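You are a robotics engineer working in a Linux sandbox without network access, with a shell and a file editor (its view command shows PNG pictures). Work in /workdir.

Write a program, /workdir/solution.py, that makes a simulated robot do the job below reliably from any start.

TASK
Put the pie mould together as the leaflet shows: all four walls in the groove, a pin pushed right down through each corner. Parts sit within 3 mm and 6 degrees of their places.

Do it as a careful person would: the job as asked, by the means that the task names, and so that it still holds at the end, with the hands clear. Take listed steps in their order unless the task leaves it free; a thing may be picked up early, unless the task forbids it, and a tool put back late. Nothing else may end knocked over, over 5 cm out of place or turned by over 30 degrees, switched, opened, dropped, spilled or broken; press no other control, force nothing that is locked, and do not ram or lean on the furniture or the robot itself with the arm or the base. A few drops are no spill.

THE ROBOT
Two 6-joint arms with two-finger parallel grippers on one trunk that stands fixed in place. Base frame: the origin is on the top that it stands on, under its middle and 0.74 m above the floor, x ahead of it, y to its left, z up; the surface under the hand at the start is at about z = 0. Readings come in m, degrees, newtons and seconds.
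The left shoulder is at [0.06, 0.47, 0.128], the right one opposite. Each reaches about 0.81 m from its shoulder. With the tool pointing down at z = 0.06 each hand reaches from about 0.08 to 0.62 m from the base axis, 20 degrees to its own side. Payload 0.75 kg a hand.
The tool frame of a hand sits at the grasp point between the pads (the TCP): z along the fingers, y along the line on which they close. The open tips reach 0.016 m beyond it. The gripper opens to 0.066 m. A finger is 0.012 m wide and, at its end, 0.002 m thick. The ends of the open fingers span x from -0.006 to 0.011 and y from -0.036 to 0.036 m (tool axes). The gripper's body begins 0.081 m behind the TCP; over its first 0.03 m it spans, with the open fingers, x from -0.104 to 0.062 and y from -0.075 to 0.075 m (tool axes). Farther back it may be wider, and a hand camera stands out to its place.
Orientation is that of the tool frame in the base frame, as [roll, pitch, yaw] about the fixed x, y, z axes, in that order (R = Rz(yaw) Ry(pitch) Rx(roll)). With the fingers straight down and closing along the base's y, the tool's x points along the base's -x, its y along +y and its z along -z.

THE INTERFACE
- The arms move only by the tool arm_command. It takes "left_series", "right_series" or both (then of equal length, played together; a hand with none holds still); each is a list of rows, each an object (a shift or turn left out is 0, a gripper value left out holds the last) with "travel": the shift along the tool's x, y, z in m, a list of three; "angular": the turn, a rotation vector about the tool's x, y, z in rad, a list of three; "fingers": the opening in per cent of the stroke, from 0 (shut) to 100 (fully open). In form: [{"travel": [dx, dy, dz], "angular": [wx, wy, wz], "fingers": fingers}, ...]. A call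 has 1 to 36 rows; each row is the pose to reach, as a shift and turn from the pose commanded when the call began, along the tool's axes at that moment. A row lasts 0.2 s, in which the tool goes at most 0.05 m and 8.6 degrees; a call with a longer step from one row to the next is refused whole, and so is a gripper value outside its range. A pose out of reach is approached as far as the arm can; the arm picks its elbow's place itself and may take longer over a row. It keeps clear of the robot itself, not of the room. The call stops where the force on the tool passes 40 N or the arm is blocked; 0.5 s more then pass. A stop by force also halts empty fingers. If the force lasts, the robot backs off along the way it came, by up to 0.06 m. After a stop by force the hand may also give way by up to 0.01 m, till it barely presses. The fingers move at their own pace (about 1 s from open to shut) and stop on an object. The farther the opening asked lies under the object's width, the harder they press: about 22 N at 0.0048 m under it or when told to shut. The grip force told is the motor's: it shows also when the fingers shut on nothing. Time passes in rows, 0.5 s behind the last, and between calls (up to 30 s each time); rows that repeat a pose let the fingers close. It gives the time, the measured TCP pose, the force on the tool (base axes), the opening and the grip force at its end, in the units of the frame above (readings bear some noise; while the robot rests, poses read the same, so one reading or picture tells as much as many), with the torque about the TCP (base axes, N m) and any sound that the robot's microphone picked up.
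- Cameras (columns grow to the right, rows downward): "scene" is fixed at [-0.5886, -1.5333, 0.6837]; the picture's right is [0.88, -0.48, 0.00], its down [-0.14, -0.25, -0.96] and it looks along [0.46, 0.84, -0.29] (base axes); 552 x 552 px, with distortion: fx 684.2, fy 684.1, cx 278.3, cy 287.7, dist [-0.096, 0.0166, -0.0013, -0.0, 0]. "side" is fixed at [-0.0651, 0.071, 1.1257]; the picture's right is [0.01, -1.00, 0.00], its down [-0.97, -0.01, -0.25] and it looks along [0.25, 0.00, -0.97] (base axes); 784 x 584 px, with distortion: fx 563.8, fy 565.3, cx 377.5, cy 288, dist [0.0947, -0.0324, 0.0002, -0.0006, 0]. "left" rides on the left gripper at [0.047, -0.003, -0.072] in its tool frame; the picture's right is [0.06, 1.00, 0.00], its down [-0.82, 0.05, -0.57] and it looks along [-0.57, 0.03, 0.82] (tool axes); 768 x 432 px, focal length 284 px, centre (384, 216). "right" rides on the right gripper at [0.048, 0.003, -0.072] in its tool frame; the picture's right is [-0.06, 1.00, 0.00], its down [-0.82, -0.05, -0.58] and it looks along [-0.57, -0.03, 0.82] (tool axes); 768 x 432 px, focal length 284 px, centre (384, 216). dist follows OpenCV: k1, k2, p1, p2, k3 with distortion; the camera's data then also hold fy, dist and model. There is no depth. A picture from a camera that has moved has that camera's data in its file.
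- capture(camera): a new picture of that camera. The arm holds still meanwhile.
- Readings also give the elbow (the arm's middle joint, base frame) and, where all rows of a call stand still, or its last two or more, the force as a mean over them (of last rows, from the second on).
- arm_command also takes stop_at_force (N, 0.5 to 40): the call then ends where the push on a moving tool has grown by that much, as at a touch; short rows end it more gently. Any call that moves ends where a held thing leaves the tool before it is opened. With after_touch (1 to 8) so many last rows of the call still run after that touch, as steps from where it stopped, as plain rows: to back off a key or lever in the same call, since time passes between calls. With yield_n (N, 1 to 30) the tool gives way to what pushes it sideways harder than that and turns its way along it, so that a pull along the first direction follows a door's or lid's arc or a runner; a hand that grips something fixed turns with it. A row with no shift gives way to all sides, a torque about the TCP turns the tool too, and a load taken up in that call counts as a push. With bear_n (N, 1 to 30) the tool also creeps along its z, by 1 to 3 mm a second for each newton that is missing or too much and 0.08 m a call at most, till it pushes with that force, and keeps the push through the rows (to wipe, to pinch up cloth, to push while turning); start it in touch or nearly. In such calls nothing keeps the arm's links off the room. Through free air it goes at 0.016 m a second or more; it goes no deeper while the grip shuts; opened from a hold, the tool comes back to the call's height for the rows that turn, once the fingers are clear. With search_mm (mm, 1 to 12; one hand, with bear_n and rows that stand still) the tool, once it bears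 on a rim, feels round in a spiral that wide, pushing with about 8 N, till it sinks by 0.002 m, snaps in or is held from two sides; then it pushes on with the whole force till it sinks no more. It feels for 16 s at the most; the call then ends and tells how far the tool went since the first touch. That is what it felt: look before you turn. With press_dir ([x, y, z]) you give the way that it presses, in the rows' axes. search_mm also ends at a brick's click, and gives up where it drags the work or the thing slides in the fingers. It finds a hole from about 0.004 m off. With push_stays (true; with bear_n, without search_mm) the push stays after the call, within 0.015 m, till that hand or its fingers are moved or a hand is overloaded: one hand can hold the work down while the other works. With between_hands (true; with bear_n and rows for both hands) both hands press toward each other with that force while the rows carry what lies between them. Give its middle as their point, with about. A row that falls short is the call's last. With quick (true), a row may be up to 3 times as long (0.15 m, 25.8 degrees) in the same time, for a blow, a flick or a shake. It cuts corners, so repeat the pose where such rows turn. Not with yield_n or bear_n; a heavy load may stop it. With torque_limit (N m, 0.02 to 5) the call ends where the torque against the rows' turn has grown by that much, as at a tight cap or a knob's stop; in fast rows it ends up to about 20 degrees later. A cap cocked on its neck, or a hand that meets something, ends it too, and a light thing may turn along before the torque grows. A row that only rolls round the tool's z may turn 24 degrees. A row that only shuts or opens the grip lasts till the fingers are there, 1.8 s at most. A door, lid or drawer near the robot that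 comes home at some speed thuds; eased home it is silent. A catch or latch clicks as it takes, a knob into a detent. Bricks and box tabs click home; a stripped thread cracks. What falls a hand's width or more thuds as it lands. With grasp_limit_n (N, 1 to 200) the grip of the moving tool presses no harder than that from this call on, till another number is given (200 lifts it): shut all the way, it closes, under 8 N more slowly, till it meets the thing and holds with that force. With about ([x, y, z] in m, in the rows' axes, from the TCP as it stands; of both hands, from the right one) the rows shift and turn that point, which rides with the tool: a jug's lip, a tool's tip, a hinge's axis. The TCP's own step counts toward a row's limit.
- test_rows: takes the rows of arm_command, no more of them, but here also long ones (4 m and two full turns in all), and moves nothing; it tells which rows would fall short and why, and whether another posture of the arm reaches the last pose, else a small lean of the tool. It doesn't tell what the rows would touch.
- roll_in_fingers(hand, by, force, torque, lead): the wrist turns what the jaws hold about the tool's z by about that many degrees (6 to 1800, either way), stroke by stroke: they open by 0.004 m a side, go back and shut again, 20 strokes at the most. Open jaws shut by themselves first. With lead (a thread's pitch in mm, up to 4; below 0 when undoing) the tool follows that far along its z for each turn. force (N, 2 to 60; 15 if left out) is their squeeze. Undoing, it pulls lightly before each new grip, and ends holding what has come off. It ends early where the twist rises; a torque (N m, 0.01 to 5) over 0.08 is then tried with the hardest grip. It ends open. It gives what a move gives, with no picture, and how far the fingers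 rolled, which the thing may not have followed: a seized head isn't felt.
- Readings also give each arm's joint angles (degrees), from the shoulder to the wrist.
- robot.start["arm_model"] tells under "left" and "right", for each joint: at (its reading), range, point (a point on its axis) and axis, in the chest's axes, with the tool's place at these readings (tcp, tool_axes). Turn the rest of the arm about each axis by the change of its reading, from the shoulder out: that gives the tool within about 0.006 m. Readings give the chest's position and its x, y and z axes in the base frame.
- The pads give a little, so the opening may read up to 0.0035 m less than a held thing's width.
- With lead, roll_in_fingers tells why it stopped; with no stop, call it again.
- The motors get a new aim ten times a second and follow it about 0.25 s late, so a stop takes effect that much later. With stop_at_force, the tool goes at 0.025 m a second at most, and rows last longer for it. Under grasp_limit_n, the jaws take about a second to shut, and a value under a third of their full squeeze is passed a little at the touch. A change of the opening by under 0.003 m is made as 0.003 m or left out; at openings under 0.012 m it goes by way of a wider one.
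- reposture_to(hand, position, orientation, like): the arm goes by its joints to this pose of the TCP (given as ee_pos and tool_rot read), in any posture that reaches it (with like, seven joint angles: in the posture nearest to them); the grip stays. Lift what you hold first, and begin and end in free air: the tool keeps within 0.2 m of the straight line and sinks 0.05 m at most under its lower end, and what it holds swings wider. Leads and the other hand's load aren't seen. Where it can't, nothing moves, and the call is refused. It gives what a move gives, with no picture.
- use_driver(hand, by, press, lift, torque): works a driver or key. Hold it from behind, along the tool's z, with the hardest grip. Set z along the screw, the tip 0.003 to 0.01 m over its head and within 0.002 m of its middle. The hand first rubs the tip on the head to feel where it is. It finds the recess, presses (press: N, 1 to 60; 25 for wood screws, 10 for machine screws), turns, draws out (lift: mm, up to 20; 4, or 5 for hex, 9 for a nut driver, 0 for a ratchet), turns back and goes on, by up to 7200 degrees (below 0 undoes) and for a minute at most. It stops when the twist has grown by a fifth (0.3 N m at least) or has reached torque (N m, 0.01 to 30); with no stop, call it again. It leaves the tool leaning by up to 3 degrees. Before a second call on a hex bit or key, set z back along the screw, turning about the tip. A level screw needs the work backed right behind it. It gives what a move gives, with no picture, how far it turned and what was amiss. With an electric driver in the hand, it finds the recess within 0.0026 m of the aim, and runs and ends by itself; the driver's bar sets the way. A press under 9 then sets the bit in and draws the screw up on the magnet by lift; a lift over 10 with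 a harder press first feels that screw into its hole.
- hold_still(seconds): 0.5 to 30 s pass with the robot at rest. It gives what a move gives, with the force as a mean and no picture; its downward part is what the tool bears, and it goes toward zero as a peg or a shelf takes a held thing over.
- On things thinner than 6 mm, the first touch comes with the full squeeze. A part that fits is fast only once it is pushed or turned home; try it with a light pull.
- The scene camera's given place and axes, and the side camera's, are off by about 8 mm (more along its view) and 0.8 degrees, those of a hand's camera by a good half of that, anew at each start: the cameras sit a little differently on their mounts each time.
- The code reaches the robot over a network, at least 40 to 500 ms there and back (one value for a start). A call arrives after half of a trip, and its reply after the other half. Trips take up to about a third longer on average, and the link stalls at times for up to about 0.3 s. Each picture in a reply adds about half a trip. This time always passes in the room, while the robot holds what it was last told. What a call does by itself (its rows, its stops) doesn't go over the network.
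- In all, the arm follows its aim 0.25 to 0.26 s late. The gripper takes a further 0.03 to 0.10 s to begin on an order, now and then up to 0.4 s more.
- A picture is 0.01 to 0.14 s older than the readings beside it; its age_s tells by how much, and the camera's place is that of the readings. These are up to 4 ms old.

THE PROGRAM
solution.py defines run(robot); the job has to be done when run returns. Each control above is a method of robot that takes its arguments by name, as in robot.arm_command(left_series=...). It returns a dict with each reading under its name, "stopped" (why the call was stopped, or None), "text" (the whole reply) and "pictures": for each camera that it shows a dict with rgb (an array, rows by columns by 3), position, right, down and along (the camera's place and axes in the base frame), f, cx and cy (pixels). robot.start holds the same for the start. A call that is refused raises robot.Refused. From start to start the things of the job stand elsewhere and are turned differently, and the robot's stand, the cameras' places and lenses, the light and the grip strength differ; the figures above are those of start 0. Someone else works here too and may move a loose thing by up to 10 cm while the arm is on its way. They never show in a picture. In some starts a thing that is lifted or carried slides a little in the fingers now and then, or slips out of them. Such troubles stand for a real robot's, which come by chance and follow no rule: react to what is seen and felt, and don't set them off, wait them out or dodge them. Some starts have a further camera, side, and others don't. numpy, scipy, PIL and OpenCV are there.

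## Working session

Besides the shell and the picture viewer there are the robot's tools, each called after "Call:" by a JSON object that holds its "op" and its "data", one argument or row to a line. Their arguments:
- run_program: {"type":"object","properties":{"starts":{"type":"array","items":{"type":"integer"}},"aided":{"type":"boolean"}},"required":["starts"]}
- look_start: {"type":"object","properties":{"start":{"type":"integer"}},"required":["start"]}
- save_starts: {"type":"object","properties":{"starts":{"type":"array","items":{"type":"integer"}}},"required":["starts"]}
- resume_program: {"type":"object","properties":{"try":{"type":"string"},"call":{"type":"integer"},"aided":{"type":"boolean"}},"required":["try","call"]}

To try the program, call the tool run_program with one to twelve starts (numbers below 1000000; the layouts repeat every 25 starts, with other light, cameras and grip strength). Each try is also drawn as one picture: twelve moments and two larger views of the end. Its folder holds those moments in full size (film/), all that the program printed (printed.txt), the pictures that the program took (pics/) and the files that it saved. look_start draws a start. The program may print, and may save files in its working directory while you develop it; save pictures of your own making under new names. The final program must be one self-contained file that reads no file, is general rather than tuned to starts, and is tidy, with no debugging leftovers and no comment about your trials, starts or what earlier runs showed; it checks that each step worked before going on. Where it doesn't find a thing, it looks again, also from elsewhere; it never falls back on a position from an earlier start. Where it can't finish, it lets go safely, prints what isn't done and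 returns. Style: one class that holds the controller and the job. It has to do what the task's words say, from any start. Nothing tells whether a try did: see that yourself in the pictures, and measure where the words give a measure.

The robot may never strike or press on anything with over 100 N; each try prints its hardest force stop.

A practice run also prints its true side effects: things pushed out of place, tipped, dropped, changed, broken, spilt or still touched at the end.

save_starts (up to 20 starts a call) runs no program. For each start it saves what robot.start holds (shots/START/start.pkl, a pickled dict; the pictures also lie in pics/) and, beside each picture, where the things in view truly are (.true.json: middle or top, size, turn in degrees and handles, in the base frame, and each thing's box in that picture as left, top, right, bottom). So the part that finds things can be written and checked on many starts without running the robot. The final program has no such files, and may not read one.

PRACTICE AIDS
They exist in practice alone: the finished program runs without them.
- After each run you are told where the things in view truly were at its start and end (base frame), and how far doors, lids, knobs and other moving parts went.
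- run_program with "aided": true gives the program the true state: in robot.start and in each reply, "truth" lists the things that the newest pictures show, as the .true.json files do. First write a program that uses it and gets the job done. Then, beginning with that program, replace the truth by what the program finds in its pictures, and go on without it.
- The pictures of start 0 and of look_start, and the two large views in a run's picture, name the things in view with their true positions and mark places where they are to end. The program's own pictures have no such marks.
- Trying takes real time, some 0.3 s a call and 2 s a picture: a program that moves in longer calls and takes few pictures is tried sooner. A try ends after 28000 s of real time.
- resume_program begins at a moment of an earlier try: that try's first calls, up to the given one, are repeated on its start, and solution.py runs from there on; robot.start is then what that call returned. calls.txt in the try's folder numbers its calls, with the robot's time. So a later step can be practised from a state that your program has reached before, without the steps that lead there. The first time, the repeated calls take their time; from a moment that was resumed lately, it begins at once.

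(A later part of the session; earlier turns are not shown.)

```bash
cd /workdir && cat src/h_job.py
```

```text
    # ------------------------------------------------------------ handling parts

    def kind(self, part):
        return KINDS[self.things[part].model]

    def rise(self, hand, height, pace=0.008):
        self.follow(hand, self.line(hand, frame(height * Z) @ self.pose(hand), pace), free=False)

    def inspect(self, hand, station, parts=(), first=False):
        """Look at a station, which may have been nudged, and at some parts; tell which of those were recognised."""
        view = self.look(hand)
        self.doubt(station, NUDGE * (1 if first else 0.6))
        result = None if first else self.observe(view, station, self.stock(station), 0.36)
        if first or not result.good and result.seen > 20:
            self.locate(view, station)
        return {part for part in parts if self.observe(view, part, least=0.3, mishaps=self.mishaps(hand, part)).good}

    def mishaps(self, hand, part):
        """What may have become of a part unnoticed: slid in the fingers or its slot, come down in the groove, or caught above it."""
        held, mishaps = part == self.arms[hand].load, []
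        seat = min(self.kind(part).seats, key=lambda seat: norm(self.offset(part, seat)[:3]))
        error = self.offset(part, seat)
        if self.things[part].model != 'pin' and norm(error[:3]) < 0.014:
            for one, other in ((0, 0),) if held else itertools.product((0, GROOVE_DEPTH), repeat=2):
                pitch = (one - other) / (2 * self.kind(part).half)
                rest = seat @ motion(error * (0, 1, 0, 1, 0, 1) + (0, 0, (one + other) / 2, 0, pitch, 0))
                mishaps.append((nearer(self.between(part, 'base') @ rest), SLIDE * 0.3 if held else PERCH))
        elif self.things[part].model == 'long wall' and not held:
            mishaps.append((frame(), LENGTHWISE))
        return mishaps + [(frame(), SLIDE)] * held

    def approach(self, hand, station, goal, heights, parts=(), opening=None):
        """Come down over a goal, a function of the estimate, looking again at each height; tell which parts showed each time."""
        self.park(OTHER[hand])
        self.travel(hand, frame(heights[0] * Z) @ goal(), opening)
        return self.inspect(hand, station, parts, first=True) & self.descend(hand, station, goal, heights[1:], parts)

    def descend(self, hand, station, goal, heights, parts):
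        seen = set(parts)
        for height in heights:
            self.settle(hand, frame(height * Z) @ goal(), 0.008)
            seen &= self.inspect(hand, station, parts)
        return seen

    def take_hold(self, hand, part):
        """Shut the fingers on a part."""
        arm = self.arms[hand]
        self.grip(hand, 0, 6)
        if not HELD_WIDTH[0] < arm.width < HELD_WIDTH[1]:
            raise RuntimeError(f'the fingers missed {part}')
        arm.load, arm.tries = part, 0
        self.align_load(hand)
        self.doubt(hand, spread(0.5, 0.3))
        arm.hold = self.between(hand, part)

    def align_load(self, hand):
        """Enter the held part as lying flat between the fingers, which it does while nothing presses on it."""
        part = self.arms[hand].load
        within = self.between(hand, part)
        rotation = turn(np.cross(within[:3, 1], Y) * np.sign(within[1, 1])) @ within[:3, :3]
        self.attach(part, hand, frame(-rotation @ (inv(within)[:3, 3] * (1, 0, 1)), rotation), spread((1.5, 0.6, 1.5), (1, 2, 1)),
                    pivot=frame(rotation=rotation))

    def slippage(self, hand):
        """How far the foot of the held part has moved against the fingers since they took it."""
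        return norm((self.between(hand, self.arms[hand].load) - self.arms[hand].hold)[:3, 3])

    def lose(self, part):
        """Forget where a part is. It is to be looked for in its seat and in its slot, the nearer of them first."""
        thing, kind, last = self.things[part], self.kind(part), self.pose(part)
        places = {'base': next(seat for model, seat in self.vacancies() if model == thing.model), kind.store: thing.slot}
        thing.haunts = itertools.cycle(sorted(places, key=lambda name: norm((self.pose(name) @ places[name] - last)[:2, 3])))
        self.attach(part, None, NOWHERE, np.zeros(6))

    def fetch(self, hand, part, seat):
        """Take a part from the next place where it may stand."""
        self.put_back(hand)
        thing, kind = self.things[part], self.kind(part)
        station = next(thing.haunts) if thing.haunts else kind.store
        place, looseness = (seat, 3) if station == 'base' else (thing.slot, 2 if thing.haunts else 1)
        self.attach(part, station, place, looseness * kind.play)
        grasp = self.choose_grasp(hand, part, seat)

        def goal():
            return self.pose(part) @ grasp

        if not self.approach(hand, station, goal, (kind.clear + 0.05, kind.clear), [part], kind.opening):
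            self.attach(part, None, NOWHERE, np.zeros(6))
            thing.misses += 1
            raise RuntimeError(f'{part} is not to be seen in the {station}')
        self.descend(hand, station, goal, [0.002], [part])
        self.trim(hand, goal(), 0 * Z)
        self.take_hold(hand, part)
        self.draw(hand, part, station, place)
        self.rise(hand, 0.083)

    def draw(self, hand, part, station, place):
        """Stand the held part upright and begin to draw it out. If it binds and lifts the station, set that down and let go."""
        foot = self.pose(station) @ place @ frame(self.offset(part, place, station)[:3])
        for up in (0.002, 0.022):
            self.follow(hand, self.line(hand, self.goal_for(hand, frame(up * Z) @ foot), 0.004), free=False)
        self.doubt(station, NUDGE)
        self.doubt(part, SLIDE * 0.3)
        view = self.look(hand)
        result = self.observe(view, station, self.stock(station))
        if not result.good and result.seen > 20:
            self.rise(hand, -0.022, 0.003)
            self.arms[hand].load = None
            self.lose(part)
            raise RuntimeError(f'the {station} does not stay where it is when {part} is drawn')
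        self.observe(view, part, least=0.3)

    def goal_for(self, hand, place):
        """The tool's pose that puts what it holds at a place."""
        return place @ self.between(self.arms[hand].load, hand)

    def face(self, hand, place):
        """The held part fits a place either way round: count the handier way as its own."""
        goals = np.array([self.goal_for(hand, place @ side) for side in (frame(), HALF_TURN)])
        if (strain(hand, goals) + crowding(goals, hand_balls(0), self.obstacles())).argmin():
            thing = self.things[self.arms[hand].load]
            thing.after = thing.after @ HALF_TURN

    def offset(self, part, seat, station='base'):
        """How a part lies against its seat: shifts and turns along the seat's axes."""
        return six_of(nearer(inv(seat) @ self.between(station, part)))

    def lower(self, hand, goal, stir=0.0):
        """Go down into contact, stirring the foot of the held part round by so much; the arm gives, and the part may shift."""
        load = self.arms[hand].load
        path = np.array(self.line(hand, goal, 0.0025))
        if stir:
            shares = np.linspace(0, 1, 31)[1:, None]
            angles, radii = shares * 10 * math.pi, stir * np.minimum(1, np.minimum(0.4 + 2 * shares, 6 - 6 * shares))
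            circling = radii * np.c_[np.cos(angles), np.sin(angles), 0 * angles] @ self.wrist_steps(hand, self.between(hand, load)[:3, 3]).T
            path = self.arms[hand].q + shares * (path[-1] - self.arms[hand].q) + circling
        self.follow(hand, path, free=False)
        self.doubt(hand, spread(0.5, 0.3))
        self.doubt(load, SLIDE * 0.3 + spread((0, 0.3, 0), (0.5, 0, 0.5)))

    def aim(self, hand, goal):
        """Bring the foot of the held part exactly over its place at a goal."""
        self.trim(hand, goal, self.between(hand, self.arms[hand].load)[:3, 3])

    def put_back(self, hand):
        """Return the held part, if there is one, to its slot in the store."""
        arm = self.arms[hand]
        if not arm.load:
            return
        part, kind, slot = arm.load, self.kind(arm.load), self.things[arm.load].slot

        def goal(up=0.0):
            return self.goal_for(hand, frame(up * Z) @ self.pose(kind.store) @ slot)

        self.face(hand, goal(0.03) @ self.between(hand, part))
        for _ in range(4):
            self.align_load(hand)
            if kind is KINDS['pin']:
                self.measure_pin(hand, kind.store, [frame((0, y, z)) @ slot for z in (0.115, 0.07) for y in (0.017, -0.017)])
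                self.descend(hand, kind.store, goal, (0.06, kind.rim + 0.008), [])
            else:
                self.doubt(part, SLIDE)
                self.approach(hand, kind.store, goal, (0.115, 0.07, kind.rim + 0.008), [part])
            self.aim(hand, goal(kind.rim + 0.006))
            self.lower(hand, goal(kind.rim - 0.008), 0.0 if kind is KINDS['pin'] else STIR)
            self.lower(hand, goal(0.008))
            self.inspect(hand, kind.store, [part])
            error = self.offset(part, slot, kind.store)
            if error[2] < 0.012 and norm(error[:2]) < 0.005:
                self.lower(hand, goal())
                self.attach(part, kind.store, slot, kind.play)
                arm.load = self.things[part].haunts = None
                self.grip(hand, kind.opening)
                return self.rise(hand, kind.clear + 0.012)
            self.rise(hand, 0.06)
        raise RuntimeError(f'{part} does not go back into the {kind.store}')

    # ------------------------------------------------------------ the steps of the job

    def slide_base(self, hand, lip, way):
        """Pinch the base by its outer lip and slide it along a way."""
        self.approach(hand, 'base', lambda: self.pose('base') @ lip, (0.1, 0.05, 0.018), opening=0.011)
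        goal = self.pose('base') @ lip
        self.trim(hand, frame(0.018 * Z) @ goal, 0.012 * Z)
        self.follow(hand, self.line(hand, goal, 0.003), free=False)
        self.grip(hand, 0)
        if not 0.003 < self.arms[hand].width < 0.009:
            raise RuntimeError('the fingers missed the lip of the base')
        held = self.between('base', hand)
        self.follow(hand, [self.joints_for(hand, pose @ held) for pose in way[1:]], free=False)
        now = self.pose(hand) @ inv(held)
        self.attach('base', None, level(now[0, 3], now[1, 3], 0, yaw_of(now)), STATION_ERROR * 0.3)
        self.grip(hand, 0.011)
        self.rise(hand, 0.1)
        self.inspect(hand, 'base', first=True)

    def seat_wall(self, hand, wall, seat):
        """Lower the held wall into the groove; a long one comes in from the side, past the short ones' knuckles."""
        kind = self.kind(wall)
        aside = 0.009 if kind is KINDS['long wall'] else 0.0

        def goal(out, up):
            return self.goal_for(hand, self.pose('base') @ seat @ frame((0, out, up)))

        self.face(hand, self.pose('base') @ frame(0.03 * Z) @ seat)
        self.doubt(wall, SLIDE)
        self.approach(hand, 'base', lambda: goal(aside, 0), (kind.hover, (kind.hover + 0.02) / 2, 0.02), [wall])
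        if aside:
            self.aim(hand, goal(aside, 0.02))
            self.follow(hand, self.line(hand, goal(0, 0.018), 0.0015))
            self.inspect(hand, 'base', [wall])
        self.aim(hand, goal(0, 0.016))
        self.lower(hand, goal(0, 0.003), STIR)
        self.lower(hand, goal(0, -0.002))
        self.leave_upright(hand, wall, seat)

    def height_off(self, wall, seat):
        """How far the higher end of a wall is above the floor of the groove."""
        error = self.offset(wall, seat)
        return error[2] + abs(error[4]) * self.kind(wall).half

    def leave_upright(self, hand, wall, seat):
        """Bring a wall that is held in the groove right down and upright, and let go in two stages so that it stays so.

        The far end of a long wall is out of sight; pulling the wall against the near socket takes it off the far one."""
        pull = 0.07 * (inv(seat) @ self.between('base', hand))[0, 3] if self.kind(wall) is KINDS['long wall'] else 0.0
        for attempt in range(5):
            self.inspect(hand, 'base', [wall])
            error, down = self.offset(wall, seat), self.height_off(wall, seat) < 5.5 * MM
            if not down and attempt > 1:
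                raise RuntimeError(f'{wall} does not go down into the groove')
            if down and not pull and (abs(error[3]) < 1.0 * DEG or attempt == 4):
                break
            if down:
                foot, pull = frame(error[:3] * (1, 1, 0) + pull * X), 0.0
            else:
                foot = frame(-2 * MM * Z)
            self.lower(hand, self.goal_for(hand, self.pose('base') @ seat @ foot), 0.0 if down else 1.5 * STIR)
        arm, foot = self.arms[hand], seat @ frame(np.clip(error[:3], -MM, MM))
        above, arm.load = inv(self.pose('base')) @ self.goal_for(hand, self.pose('base') @ foot), None
        self.seated[wall] = seat
        self.stand(wall, np.clip(error[0], -MM, MM))
        self.grip(hand, 0.006)
        self.inspect(hand, 'base')
        self.trim(hand, self.pose('base') @ above, 0 * Z)
        self.grip(hand, 0.02)
        self.rise(hand, self.kind(wall).clear + 0.012)

    def stand(self, wall, along, perch=(0, 0)):
        """Enter a wall as standing in the groove, where it is free to lean; a perch is the height and pitch it is caught at."""
        place = self.seated[wall] @ motion((along, 0, perch[0], 0, perch[1], 0))
        self.attach(wall, 'base', place, FREE_LEAN)

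    def walls_at(self, seat):
        """The short and the long wall that meet at a corner."""
        return [min((wall for wall in self.seated if self.things[wall].model == model),
                    key=lambda wall: norm((self.seated[wall] - seat)[:2, 3])) for model in ('short wall', 'long wall')]

    def loose_walls(self):
        pinned = {wall for part, seat in self.seated.items() if self.things[part].model == 'pin' for wall in self.walls_at(seat)}
        return [part for part in self.seated if self.things[part].model != 'pin' and part not in pinned]

    def oversee(self, hand, parts):
        """Look along the whole mould from above, from both ends if need be; tell which parts were recognised."""
        lookouts = np.array([self.pose('base') @ side @ pointing_down((-0.075, 0, 0.19)) for side in (frame(), HALF_TURN)])
        costs, seen = strain(hand, lookouts) + crowding(lookouts, hand_balls(STROKE), self.obstacles()), set()
        self.park(OTHER[hand])
        for index in np.argsort(costs):
            if seen != set(parts) and costs[index] < costs.min() + 3:
                self.travel(hand, lookouts[index], STROKE)
                seen |= self.inspect(hand, 'base', [part for part in parts if part not in seen], first=True)
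        return seen

    def straighten_walls(self, hand, some):
        """Stand up the walls that have tipped inward in the groove, and then those of some that have tipped outward."""
        for _ in range(5):
            walls = self.loose_walls()
            for wall in walls:
                self.stand(wall, self.offset(wall, self.seated[wall])[0])
            seen = self.oversee(OTHER[hand] if self.arms[hand].load else hand, walls)
            leans = {wall: self.offset(wall, self.seated[wall])[3] for wall in seen}
            tipped = [wall for wall in seen if leans[wall] > TIPPED or wall in some and leans[wall] < -TIPPED
                      or self.height_off(wall, self.seated[wall]) > 5 * MM]
            if not tipped:
                return
            self.straighten(max(tipped, key=leans.get))

    def straighten(self, wall):
        """Take a tipped wall by its top with the handier hand, preferably a free one, and stand it up."""
        kind, seat, obstacles = self.kind(wall), self.seated[wall], self.obstacles(self.loose_walls())
        options = {hand: self.awkwardness(hand, self.pose('base') @ seat, kind, obstacles) for hand in HANDS}
        hand = min(HANDS, key=lambda hand: options[hand][0].min() + (2 if self.arms[hand].load else 0))
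        costs, holds = options[hand]
        grasp = holds[np.unravel_index(costs.argmin(), costs.shape)]
        self.put_back(hand)

        def goal():
            return self.pose('base') @ seat @ grasp

        self.doubt(wall, FREE_LEAN)
        self.approach(hand, 'base', goal, (kind.clear + 0.012, 0.002), [wall], 0.044)
        self.trim(hand, goal(), 0 * Z)
        self.stand(wall, self.offset(wall, seat)[0], self.offset(wall, seat)[[2, 4]])
        self.take_hold(hand, wall)
        if kind is KINDS['long wall'] or not any(self.kind(other) is KINDS['long wall'] for other in self.seated):
            del self.seated[wall]
        self.leave_upright(hand, wall, seat)

    def leans(self, hand, walls):
        """Look at the base and, anew, at those of these walls that are loose; tell how far each of them leans inward."""
        loose = [wall for wall in walls if wall in self.loose_walls()]
        for wall in loose:
            self.stand(wall, self.offset(wall, self.seated[wall])[0])
        seen = self.inspect(hand, 'base', loose)
        return [self.offset(wall, self.seated[wall])[3] if wall in seen else 0.0 for wall in walls]

    def spot_mouth(self, view, seat, within):
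        """Where the mouth of the top knuckle at a corner is, against the point of a seated pin; None if it is not seen."""
        self.attach('mouth', 'base', seat @ frame(MOUTH_HEIGHT * Z), spread((within, within, 0.3), 0.1), 'mouth')
        return (self.between('base', 'mouth') - seat)[:3, 3] if self.observe(view, 'mouth', least=0.42).good else None

    def find_mouth(self, view, seat):
        mouth = self.spot_mouth(view, seat, 2.5)
        if mouth is None:
            raise RuntimeError('the mouth of the corner is not to be seen')
        return mouth

    def measure_pin(self, hand, station, places):
        """Hold the pin at one place after another over plain parts of a station, till it shows how it hangs in the fingers."""
        pin = self.arms[hand].load
        for place in places:
            self.doubt(pin, SLIDE * 0.3)
            if pin in self.approach(hand, station, lambda: self.goal_for(hand, self.pose(station) @ place), (0,), [pin]):
                view = self.look(hand)
                swing = pin_swing(view, self.between(view.camera, pin))
                if swing is not None:
                    self.things[pin].after = self.things[pin].after @ swing
                    return
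        raise RuntimeError(f'the point of {pin} is not to be seen')

    def enter_pin(self, hand, pin, seat):
        """Dip the point of the held pin into the top knuckle of a corner; tell whether it went in."""
        def goal(shift):
            return self.goal_for(hand, self.pose('base') @ frame(shift) @ seat)

        facing = -(inv(self.pose('base')) @ goal(0 * Z))[0, 0]
        self.measure_pin(hand, 'base', (frame((-x * seat[0, 3] - 0.03 * facing, -y * seat[1, 3], 0.107)) @ seat
                                        for x, y in itertools.islice(self.backdrops, 3)))
        self.settle(hand, goal(0.104 * Z), 0.012)
        if abs(self.leans(hand, self.walls_at(seat))[1]) > TIPPED + 0.6 * DEG:
            raise RuntimeError('a long wall has tipped')
        self.follow(hand, self.line(hand, goal(self.find_mouth(self.look(hand), seat) * (1, 1, 0) + 0.088 * Z), 0.004))
        entry = goal(self.find_mouth(self.look(hand), seat) + np.sign(seat[:3, 3]) * (-0.7 * MM, 0.7 * MM, 0))
        point = self.between(hand, pin)[:3, 3]
        self.trim(hand, entry, point, dip=True)
        q, lowered = self.arms[hand].q, self.dipped(hand, point, carry(entry, point)[2] - 0.012)[0]
        self.follow(hand, [q + share * (lowered - q) for share in eased(7)], free=False)
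        view = self.look(hand)
        self.find_mouth(view, seat)
        mouth = self.between(pin, 'mouth')[:3, 3]
        return norm(mouth[:2]) < 4 * MM and mouth[2] > 6.5 * MM and threaded(view, self.between(view.camera, 'mouth'))

    def seat_pin(self, hand, pin, seat):
        """Feed the held pin through both knuckles of a corner and push it down to its seat."""
        short = self.walls_at(seat)[0]
        self.face(hand, self.pose('base') @ frame(0.05 * Z) @ seat)
        for _ in range(3):
            if self.enter_pin(hand, pin, seat):
                break
            self.rise(hand, 0.03)
        else:
            raise RuntimeError(f'{pin} does not find the corner')
        entry, lean = self.between('base', 'mouth')[:3, 3] - seat[:3, 3], self.leans(hand, [short])[0]
        for up, share in ((0.052, 0.5), (0.033, 0.0), (-0.004, 0.0)):
            outward = np.clip(-0.03 * lean - 0.7 * MM, -0.7 * MM, 2.5 * MM) if up > 0 else 0.0
            for stir in (0.0, 0.7 * STIR):
                shift = entry * (share, share, 0) + outward * np.sign(seat[0, 3]) * X + up * Z
                self.lower(hand, self.goal_for(hand, self.pose('base') @ frame(shift) @ seat), stir)
                lean = self.leans(hand, [short])[0]
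                if self.offset(pin, seat)[2] < up + 6.5 * MM:
                    break
            else:
                raise RuntimeError(f'{pin} does not go down')
            if up < 0.04 and abs(lean) > TIPPED + DEG:
                raise RuntimeError(f'{pin} has missed the lower knuckle')
        self.arms[hand].load, self.seated[pin] = None, seat
        self.attach(pin, 'base', seat, np.zeros(6))
        self.grip(hand, 0.016)
        self.rise(hand, 0.04)
        self.check_pin(hand, pin)

    def check_pin(self, hand, pin):
        """See from just above that a pin is right down in its corner, turned as it should be, and that no mouth gapes beside it."""
        seat = self.seated[pin]
        lookout = self.choose_grasp(hand, pin, seat) @ frame(0.025 * X)
        self.approach(hand, 'base', lambda: self.pose('base') @ seat @ lookout, (0.06, 0.04), opening=0.04)
        self.attach(pin, 'base', seat, spread((1.5, 1.5, 3), (1, 1, 5)))
        seen = self.inspect(hand, 'base', [pin]) or self.inspect(hand, 'base', [pin])
        view, error = self.look(hand), self.offset(pin, seat)
        twist, mouth = error[5] + eye_turn(view, self.between(view.camera, pin)), self.spot_mouth(view, seat, 4)
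        if not seen or error[2] > 3 * MM or abs(twist) > 5 * DEG or mouth is not None and norm(mouth[:2]) > 4.5 * MM:
            del self.seated[pin]
            self.lose(pin)
            raise RuntimeError(f'{pin} is not home in its corner')

    # ------------------------------------------------------------ the job

    def vacancies(self):
        """The seats that are still empty, in the order of the leaflet, each with its kind of part."""
        return [(model, seat) for model, kind in KINDS.items() for seat in kind.seats
                if not any(seat is taken for taken in self.seated.values())]

    def survey(self):
        """Get to know the cameras and the table, and share the work out between the hands."""
        for hand in HANDS:
            self.follow(hand, self.line(hand, RESTS[hand]))
        for hand in HANDS:
            self.calibrate(hand)
        self.find(STATIONS, HANDS)
        self.hands = {model: 'left' if self.pose(kind.store)[1, 3] > 0 else 'right' for model, kind in KINDS.items()}

    def install(self, model, seat):
        """Put a part of a kind into a seat, after whatever has to be found or set right first."""
        if not self.hands:
            self.survey()
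        if self.mislaid:
            self.find(self.mislaid)
            self.mislaid.clear()
        parts = sorted((name for name, thing in self.things.items() if thing.model == model and name not in self.seated),
                       key=lambda name: self.things[name].misses // 3)
        hand = next((hand for hand in HANDS if self.arms[hand].load in parts), self.hands[model])
        if self.things[parts[0]].parent in (None, 'base'):
            self.fetch(hand, parts[0], seat)
        for _ in range(2 if len(self.seated) <= 2 else 0):
            plan = self.plan_slide()
            if plan:
                self.slide_base(*plan)
        if model != 'short wall' and self.loose_walls():
            self.straighten_walls(hand, self.walls_at(seat) if model == 'pin' else [])
        arm = self.arms[hand]
        if arm.load not in parts or arm.tries >= (2 if self.slippage(hand) > 0.008 else 5):
            arm.tries = 0
            self.fetch(hand, parts[0], seat)
        arm.tries += 1
        (self.seat_pin if model == 'pin' else self.seat_wall)(hand, arm.load, seat)

    def assemble(self):
        """Fill all seats, and come back to the earlier pins, which the later work may have shaken round or up."""
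        while self.vacancies():
            self.install(*self.vacancies()[0])
        for pin in [part for part in self.seated if self.things[part].model == 'pin'][:-1]:
            self.check_pin(self.hands['pin'], pin)

    def lay_down(self, hand):
        """Bring what a hand still holds down to the table beside the hand's shoulder, and let go."""
        if self.arms[hand].load:
            spots = np.array([pointing_down((x, SIDES[hand] * y, self.kind(self.arms[hand].load).grasp[2] + 0.004))
                              for x in (0.22, 0.26, 0.3) for y in np.arange(0.1, 0.56, 0.03)])
            spot = spots[(crowding(spots, self.balls(hand), self.obstacles()) + strain(hand, spots)).argmin()]
            self.travel(hand, frame(0.11 * Z) @ spot)
            self.follow(hand, self.line(hand, spot, 0.008), free=False)
            self.arms[hand].load = None
            self.grip(hand, 0.04)
            self.rise(hand, 0.12)

    def back_off(self, hand):
        """After a setback, take a hand straight up out of the work with what it holds, unless that is locked in."""
        arm = self.arms[hand]
        if arm.load in self.seated:
            self.stand(arm.load, 0.0)
            arm.load = None
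        elif arm.load and arm.width < HELD_WIDTH[0]:
            self.lose(arm.load)
            arm.load = None
        elif arm.load:
            self.align_load(hand)
        if not arm.load and arm.opening < 0.01:
            self.grip(hand, 0.02)
        height, clear = self.pose(hand)[2, 3], self.kind(arm.load).grasp[2] + 0.1 if arm.load else 0.16
        if height < clear:
            self.rise(hand, clear - height)

    def attempt(self, step, *arguments):
        """Carry out a step, and back off after a setback; tell whether it went well."""
        try:
            step(*arguments)
            return True
        except (RuntimeError, ValueError, self.robot.Refused) as setback:
            print(f'Setback: {setback}.')
        for hand in HANDS * 2 if step != self.back_off else ():
            self.attempt(self.back_off, hand)
        return False

    def run(self):
        done = any(self.attempt(self.assemble) for _ in range(PATIENCE))
        for hand in HANDS:
            for step in (self.put_back, self.lay_down, self.park):
                self.attempt(step, hand)
        missing = ', '.join(model for model, _ in self.vacancies())
        print('The mould is together.' if done else f'Not put in: {missing}.' if missing else 'The pins are in, but not checked.')


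def run(robot):
    MouldJob(robot).run()
```

```bash
cd /workdir && cat src/d_arm.py src/e_core.py
```

```text
# ---------------------------------------------------------------- the arms

SHOULDERS = {'left': np.array([0.06, 0.47, 0.128]), 'right': np.array([0.06, -0.47, 0.128])}
UPPER_ARM, FOREARM, HAND_LENGTH = np.array([0.06, 0, 0.3]), 0.3, 0.1997


def forward(hand, q):
    """The tool's pose for six joint angles."""
    upper = turn(Z * q[0]) @ turn(Y * q[1])
    elbow = frame(SHOULDERS[hand] + upper @ UPPER_ARM, upper @ turn(Y * q[2]))
    wrist = elbow @ frame(Z * FOREARM, turn(Z * q[3]) @ turn(Y * q[4]))
    return wrist @ level(0, 0, HAND_LENGTH, q[5])


def backward(hand, pose):
    """The joint angles for a tool pose, elbow up and wrist bent down; the nearest stretch if it is out of reach."""
    wrist = pose[:3, 3] - HAND_LENGTH * pose[:3, 2] - SHOULDERS[hand]
    span, upper, crook = norm(wrist), norm(UPPER_ARM), math.atan2(UPPER_ARM[0], UPPER_ARM[2])
    bend = math.acos(np.clip((span ** 2 - upper ** 2 - FOREARM ** 2) / (2 * upper * FOREARM), -1, 1))
    lean = math.atan2(norm(wrist[:2]), wrist[2]) - math.atan2(FOREARM * math.sin(bend), upper + FOREARM * math.cos(bend))
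    waist = math.atan2(wrist[1], wrist[0])
    rest = (turn(Z * waist) @ turn(Y * (lean + bend))).T @ pose[:3, :3]
    return np.array([waist, lean - crook, bend + crook, math.atan2(rest[1, 2], rest[0, 2]),
                     math.acos(np.clip(rest[2, 2], -1, 1)), math.atan2(rest[2, 1], -rest[2, 0])])


def friction_band(hand, q):
    """How far each joint's aim may differ from its angle before it moves; the shoulder's grows with the reach."""
    reach = norm((forward(hand, q)[:3, 3] - SHOULDERS[hand])[:2])
    return np.radians([0.25, 0.05 + 1.25 * reach, 0.45, 0.08, 0.06, 0.2])


def eased(steps):
    """Shares of a way in about that many even steps, with a gentle end."""
    sizes = np.r_[np.ones(int(steps) + 1), 0.6, 0.25]
    return np.cumsum(sizes) / sizes.sum()


def rows_between(hand, start, end):
    """Joint angles from start (left out) to end, in the fewest steps that each fit into one row of a call."""
    for count in itertools.count(2):
        steps = np.linspace(start, start + wrap(end - start), count)
        poses = np.array([forward(hand, q) for q in steps])
        motions = np.array([six_of(pose) for pose in inv(poses[:-1]) @ poses[1:]])
        if norm(motions[:, :3], axis=1).max() < 0.042 and norm(motions[:, 3:], axis=1).max() < 7.2 * DEG:
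            return steps[1:]


def plan_error(pose, goal, point):
    """How a pose differs from a goal as seen from above: the shift of a point of it, and 50 mm for each radian."""
    return np.r_[(carry(pose, point) - carry(goal, point))[:2], 0.05 * turn_vector(pose[:3, :3] @ goal[:3, :3].T)[2]]


def pointing_down(position, yaw=0.0, tilt=0.0):
    """A tool pose with the camera behind the fingers, which face yaw and are tilted forward."""
    return frame(position, turn(Z * yaw) @ turn(-Y * tilt) @ np.diag([-1.0, 1.0, -1.0]))


def hand_balls(opening):
    """Balls (centre and radius, tool frame) that hold the gripper and a margin round it."""
    half = opening / MM / 2
    sided = np.array([(3, half + 1, 10, 10), (0, half + 8, -15, 20), (0, half + 10, -45, 30), (2, 39, -91, 47)])
    middle = [(-85, 0, -118, 39), (40, 0, -88, 32), (0, 0, -150, 65), (0, 0, -210, 66)]
    return np.vstack([sided, sided * (1, -1, 1, 1), middle]) * MM


def crowding(poses, balls, obstacles):
    """For each pose, a cost for how deep its balls reach into obstacles, each a pose, a box and a rounding."""
    centres = np.einsum('...ij,mj->...mi', poses[..., :3, :3], balls[:, :3]) + poses[..., None, :3, 3]
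    cost = np.zeros(poses.shape[:-2])
    for pose, (low, high), rounding in obstacles:
        local = carry(inv(pose), centres)
        depth = balls[:, 3] + rounding - norm(local - np.clip(local, low, high), axis=-1)
        cost += (np.maximum(depth.max(-1), 0) / (10 * MM)) ** 2
    return cost


def strain(hand, poses):
    """For each tool pose, a cost that passes 1 near full stretch, the waist or the roll's end, or with the elbow far out."""
    wrist = poses[..., :3, 3] - HAND_LENGTH * poses[..., :3, 2] - SHOULDERS[hand]
    span, radius = norm(wrist, axis=-1), norm(wrist[..., :2], axis=-1)
    facing = -poses[..., :2, 0] / norm(poses[..., :2, 0], axis=-1, keepdims=True)
    roll = np.arccos(np.clip((facing * wrist[..., :2]).sum(-1) / radius, -1, 1))
    opening = np.arccos(np.clip((span ** 2 + UPPER_ARM @ UPPER_ARM - FOREARM ** 2) / (2 * span * norm(UPPER_ARM)), -1, 1))
    lean = np.arctan2(radius, wrist[..., 2]) - opening - math.atan2(UPPER_ARM[0], UPPER_ARM[2])
    elbow = np.abs(SHOULDERS[hand][1] + UPPER_ARM[2] * np.sin(lean) * wrist[..., 1] / radius)
    excess = np.array([(span - 0.55) / 0.025, (0.13 - radius) / 0.03, (elbow - 0.62) / 0.02,
                       (roll / DEG - 135) / 15, (roll / DEG - 164) / 2.5])
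    return (np.maximum(excess, 0) ** 2).sum(0) + 0.03 * roll


ROBOT_PARTS = [(frame(), (-0.1 * Z, 0.04 * Z), 0.054), (frame((0.011, 0, 0.06), turn(-20 * DEG * Y)), (0 * Z, 0.7 * Z), 0.028),
               *[(frame(shoulder * (1, 1, 0)), (0 * Z, 0.14 * Z), 0.05) for shoulder in SHOULDERS.values()]]


# ---------------------------------------------------------------- the controller and the job

HANDS = ('left', 'right')
OTHER = {'left': 'right', 'right': 'left'}
STATIONS = ('base', 'wide rack', 'pin block', 'narrow rack')
STROKE, HELD_WIDTH = 0.066, (0.0012, 0.006)
JOINT_ERROR = np.radians([1.5, 1.5, 2, 2.5, 2.5, 2.5])
POSTURE_ERROR = spread(1.3, 0.7)
STATION_ERROR = spread((25, 25, 0.1), (0.05, 0.05, 5))
NUDGE, SHOVE = spread((2, 2, 0), (0, 0, 1.2)), spread((12, 12, 0), (0, 0, 4))
SLIDE = spread((1.8, 0.2, 6), (0.3, 4, 0.3))
PERCH = spread((2, 0, 0.5), (0, 0.3, 0))
LENGTHWISE = spread((15, 0, 0), 0)
FREE_LEAN = spread((1.2, 0.3, 0.15), (3.5, 0.15, 0.2))
STIR, TIPPED = 2.8 * MM, 2.6 * DEG
GROOVE_DEPTH, MOUTH_HEIGHT = (BASE_TOP - GROOVE_FLOOR) * MM, (GROOVE_FLOOR + WALL_HEIGHT - BLOCK_FLOOR) * MM

# For each kind of part: its store with its slots, its seats in the base (a wall's y points out of the mould), its play in a
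# slot and half its length; the point that is gripped, the rise that frees the fingers of it, their opening round it, the
# depth of its slot, and the height at which it is carried in over its seat.
KINDS = {
    'short wall': SimpleNamespace(
        store='narrow rack', slots=[level(0, s * RACK_SLOT * MM, RACK_TOP * MM) for s in (1, -1)],
        seats=[level(s * CORNER_X * MM, 0, GROOVE_FLOOR * MM, -s * math.pi / 2) for s in (1, -1)],
        play=spread((1.5, 0.5, 0.2), (1.5, 0.2, 1)), half=0.0305,
        grasp=(0, 0, 0.058), clear=0.05, opening=0.034, rim=0.0165, hover=0.05),
    'long wall': SimpleNamespace(
        store='wide rack', slots=[level(0, s * RACK_SLOT * MM, RACK_TOP * MM) for s in (1, -1)],
        seats=[level(0, s * CORNER_Y * MM, GROOVE_FLOOR * MM, (1 - s) * math.pi / 2) for s in (1, -1)],
        play=spread((1.5, 0.5, 0.2), (1.5, 0.2, 0.5)), half=0.0855,
        grasp=(-0.05, 0, 0.058), clear=0.05, opening=0.034, rim=0.0165, hover=0.092),
    'pin': SimpleNamespace(
        store='pin block', slots=[level(x * MM, 0, BLOCK_FLOOR * MM) for x in BLOCK_HOLES],
        seats=[level(a * CORNER_X * MM, b * CORNER_Y * MM, BLOCK_FLOOR * MM) for a, b in ((1, 1), (-1, -1), (1, -1), (-1, 1))],
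        play=spread((1, 1, 0.2), (2, 2, 5)),
        grasp=(-0.0045, 0, 0.099), clear=0.035, opening=0.025, rim=0.03, hover=0.092)}
PATIENCE, NOWHERE = 22, frame(-Z)
TILTS = np.radians([0, 10, 20])

SIDES = {'left': 1, 'right': -1}
RESTS = {hand: pointing_down((0.28, side * 0.47, 0.3)) for hand, side in SIDES.items()}
LOOKOUTS = [(hand, pointing_down((x, side * y, z), -side * yaw * DEG))
            for x, y, z, yaw in ((0.15, 0.33, 0.34, 80), (0.26, 0.48, 0.3, 100), (0.17, 0.17, 0.32, 75), (0.24, 0.28, 0.33, 25),
                                 (0.13, 0.3, 0.3, 125))
            for hand, side in SIDES.items()]


class MouldJob:
    """Keeps one joint estimate of the arms' errors and of all things' poses, and builds the mould with it."""

    def __init__(self, robot):
        self.robot = robot
        self.things, self.mean, self.cover = {}, np.zeros(0), np.zeros((0, 0))
        self.arms, self.hands, self.seated, self.mislaid = {}, {}, {}, set()
        self.backdrops = itertools.cycle(((0.45, 0.7), (0.6, 1.0), (0.35, 0.9), (0.7, 0.6)))
        for hand in HANDS:
            arm = self.arms[hand] = SimpleNamespace(load=None, opening=STROKE, tries=0)
            self.read(hand, robot.start)
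            arm.aim, arm.leads = arm.q, np.outer((-1, 1), friction_band(hand, arm.q))
            self.attach(hand + ' joints', None, frame(), JOINT_ERROR)
            self.attach(hand, hand + ' joints', frame(), POSTURE_ERROR)
            self.attach(hand + ' fingers', hand, frame(), np.zeros(6))

    # ------------------------------------------------------------ the estimate

    def attach(self, name, parent, within, sigma, model=None, pivot=None):
        """Say that a thing lies at a pose within its parent, give or take a motion about the pivot."""
        if name not in self.things:
            self.things[name] = SimpleNamespace(at=np.arange(6) + len(self.mean), model=model, haunts=None, misses=0)
            self.mean, self.cover = np.pad(self.mean, (0, 6)), np.pad(self.cover, (0, 6))
        thing = self.things[name]
        thing.parent, thing.before = parent, within if pivot is None else pivot
        thing.after = inv(thing.before) @ within
        self.mean[thing.at] = self.cover[thing.at] = self.cover[:, thing.at] = 0
        self.doubt(name, sigma)

    def doubt(self, name, sigma):
        at = self.things[name].at
        self.cover[at, at] += sigma ** 2

    def pose(self, name, state=None):
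        if name is None:
            return frame()
        state, thing = self.mean if state is None else state, self.things[name]
        if name.endswith(' joints'):
            hand = name.split()[0]
            return forward(hand, self.arms[hand].q + state[thing.at])
        return self.pose(thing.parent, state) @ thing.before @ motion(state[thing.at]) @ thing.after

    def between(self, origin, name, state=None):
        return inv(self.pose(origin, state)) @ self.pose(name, state)

    def lineage(self, name):
        return [] if name is None else [name] + self.lineage(self.things[name].parent)

    def sensitivity(self, origin, name):
        """How the pose of a thing, seen from another, changes with the state."""
        back, slope = inv(self.between(origin, name)), np.zeros((6, len(self.mean)))
        for link in set(self.lineage(origin)) ^ set(self.lineage(name)):
            for index in self.things[link].at:
                state = self.mean.copy()
                state[index] += 1e-4
                slope[:, index] = six_of(back @ self.between(origin, name, state)) / 1e-4
        return slope

    def observe(self, view, name, group=(), least=0.33, mishaps=()):
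        """Fit a thing, with a group of things that go with it, to a view; take the result in if it matches well.

        A mishap is a motion of the thing with a doubt about it, which is taken in if it explains the view clearly better."""
        pose, slope, at = self.between(view.camera, name), self.sensitivity(view.camera, name), self.things[name].at
        members = [(self.things[member].model, self.between(name, member)) for member in (name, *group)]
        others = [(thing.model, self.between(view.camera, other)) for other, thing in self.things.items()
                  if thing.model and other != name and other not in group]
        expected = slope @ self.cover @ slope.T + np.diag(spread(0.1, 0.04) ** 2)
        result = fit(view, pose, members, others, expected)
        for shift, sigma in mishaps:
            rival = fit(view, pose @ shift, members, others, expected + (slope[:, at] * sigma ** 2) @ slope[:, at].T)
            if rival.score > result.score + 3.5 and rival.match >= least:
                self.things[name].after = self.things[name].after @ shift
                self.doubt(name, sigma)
                return self.observe(view, name, group, least)
        result.good = result.match >= least and result.seen >= 8
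        if result.good:
            gain = self.cover @ slope.T @ inv(expected)
            for _ in range(3):
                self.mean += gain @ six_of(inv(self.between(view.camera, name)) @ result.pose)
            self.cover -= gain @ (expected - result.cover) @ gain.T
        return result

    # ------------------------------------------------------------ the cameras

    def look(self, camera):
        view = make_view(self.robot.capture(camera=camera)['pictures'][camera])
        view.camera = camera + ' camera'
        if view.camera not in self.things:
            if camera in HANDS:
                mount = inv(forward(camera, self.arms[camera].q)) @ view.pose
                self.attach(view.camera, camera, mount, spread((4, 4, 9), 0.5))
            else:
                self.attach(view.camera, None, view.pose, spread((6, 6, 12), 0.8))
        return view

    def calibrate(self, hand):
        """Find how the camera sits on the hand from the outline of the open fingers, against one background or another."""
        for lookout in [RESTS[hand]] + [pose for whose, pose in LOOKOUTS if whose == hand]:
            self.park(OTHER[hand])
            self.travel(hand, lookout, STROKE)
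            view = self.look(hand)
            view.blocked[:] = 0
            self.things[hand + ' fingers'].model = 'fingers'
            if self.observe(view, hand + ' fingers', least=0.5).good:
                return
        raise RuntimeError(f'the {hand} camera does not show the fingers')

    # ------------------------------------------------------------ moving

    def read(self, hand, reply):
        arm = self.arms[hand]
        rotation = Rotation.from_euler('xyz', reply[hand + '_tool_rot'], degrees=True).as_matrix()
        arm.q = backward(hand, frame(reply[hand + '_ee_pos'], rotation))
        arm.width, arm.force = reply[hand + '_width'], np.array(reply[hand + '_force'])

    def command(self, hand, aims, opening=None):
        """Send rows of joint aims, and let the hand's own error fade with the way that it went."""
        arm, rows = self.arms[hand], []
        back, before = inv(forward(hand, arm.aim)), arm.q
        arm.opening = arm.opening if opening is None else opening
        for aim in aims:
            step = six_of(back @ forward(hand, aim)).tolist()
            rows.append({'travel': step[:3], 'angular': step[3:], 'fingers': min(100.0, 100 * arm.opening / STROKE)})
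        reply = self.robot.arm_command(**{hand + '_series': rows})
        self.read(hand, reply)
        halted = reply['stopped'] or 'out of reach' in reply['text']
        arm.aim = arm.q + arm.leads.mean(0) if halted else aims[-1]
        kept, at = math.exp(-norm(arm.q - before) / 0.8), self.things[hand].at
        self.mean[at] *= kept
        self.cover[at] *= kept
        self.cover[:, at] *= kept
        self.doubt(hand, POSTURE_ERROR * math.sqrt(1 - kept ** 2) + spread(0.05, 0.03))
        if arm.load and arm.width < HELD_WIDTH[0]:
            raise RuntimeError(f'{arm.load} has slipped out of the fingers')
        if reply['stopped']:
            raise RuntimeError(f'the {hand} arm was stopped: {reply["stopped"]}')
        return not halted

    def joints_for(self, hand, pose):
        """The joint readings at which the tool truly has a pose."""
        own = motion(self.mean[self.things[hand].at])
        return backward(hand, pose @ inv(own)) - self.mean[self.things[hand + ' joints'].at]

    def follow(self, hand, path, opening=None, free=True):
        """Go through joint readings, leading each joint by its friction. In free air, learn the leads from the miss."""
        arm, aims, joints = self.arms[hand], [self.arms[hand].aim], np.arange(6)
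        anchor, lead, way = arm.q, arm.aim - arm.q, np.zeros(6, int)
        widening = friction_band(hand, path[-1]) - friction_band(hand, arm.q)
        arm.leads = arm.leads + np.outer((-1, 1), widening)
        moved, far = np.zeros(6, bool), np.abs(path[-1] - arm.q) > 1.5 * DEG
        for q in path:
            going = np.abs(q - anchor) > 0.06 * DEG
            way, anchor, moved = np.where(going, q > anchor, way), np.where(going, q, anchor), moved | going
            lead = np.where(going, arm.leads[way, joints], lead)
            aims.extend(rows_between(hand, aims[-1], q + lead))
        calls = np.array_split(aims[1:], math.ceil((len(aims) - 1) / 36))
        if not all(self.command(hand, rows, opening) for rows in calls):
            return False
        if free and np.abs(arm.q - path[-1]).max() > 3 * DEG:
            arm.aim = arm.q + arm.leads.mean(0)
        elif free:
            band = friction_band(hand, arm.q)
            arm.leads[way, joints] = np.where(moved, arm.aim - arm.q, arm.leads[way, joints])
            middle = arm.leads[way, joints] - (2 * way - 1) * band
            arm.leads = np.where(far, middle + np.outer((-1, 1), band), arm.leads)
            drift = arm.leads.mean(0) - np.clip(arm.leads.mean(0), -2 * DEG, 2 * DEG)
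            arm.aim, arm.leads = arm.aim - drift, arm.leads - drift
        return True

    def line(self, hand, goal, pace=0.02):
        """Joint readings along a straight line of the tool, at most pace apart."""
        start = self.pose(hand)
        shift, swing = goal[:3, 3] - start[:3, 3], turn_vector(goal[:3, :3] @ start[:3, :3].T)
        return [self.joints_for(hand, frame(start[:3, 3] + share * shift, turn(share * swing) @ start[:3, :3]))
                for share in eased(max(norm(shift) / pace, norm(swing) / (6 * DEG)))]

    def miss(self, hand, goal):
        """How far the tool is from a goal: its shift, and 50 mm for each radian."""
        error = inv(goal) @ self.pose(hand)
        return norm(error[:3, 3]) + 0.05 * norm(turn_vector(error[:3, :3]))

    def settle(self, hand, goal, pace):
        """Go straight to a pose in free air, and correct till the readings put the tool there."""
        for _ in range(5):
            if not self.follow(hand, self.line(hand, goal, pace)) or self.miss(hand, goal) < 2.5 * MM:
                break

    def wrist_steps(self, hand, point):
        """The wrist's joint steps (columns) that shift a point of the tool frame along x and y, and turn the tool about z."""
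        q, now = self.arms[hand].q, self.pose(hand)
        moved = [now @ inv(forward(hand, q)) @ forward(hand, q + step) for step in np.eye(6)[3:] * 1e-4]
        return np.vstack([np.zeros((3, 3)), inv(np.array([plan_error(pose, now, point) for pose in moved]).T / 1e-4)])

    def dipped(self, hand, point, height):
        """The joint readings and the tool's pose once the shoulder alone has brought a point of the tool frame to a height."""
        q, now = self.arms[hand].q, self.pose(hand)
        place = carry(now, point)
        lowered = q + np.eye(6)[1] * (place[2] - height) / norm((place - SHOULDERS[hand])[:2])
        return lowered, now @ inv(forward(hand, q)) @ forward(hand, lowered)

    def trim(self, hand, goal, point, dip=False):
        """Bring a point of the tool frame over its place at a goal, or where a dip takes it there, by the wrist alone."""
        for tolerance in np.linspace(0.45, 1.6, 14) * MM:
            error = plan_error(self.dipped(hand, point, carry(goal, point)[2])[1] if dip else self.pose(hand), goal, point)
            if norm(error) < tolerance:
                break
            change = self.wrist_steps(hand, point) @ -error
            if np.abs(change).max() > 8 * DEG:
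                raise RuntimeError(f'the {hand} hand does not reach its place')
            self.follow(hand, [self.arms[hand].q + share * change for share in eased(0)])

    def grip(self, hand, opening, rows=4):
        self.command(hand, [self.arms[hand].aim] * rows, opening)
```

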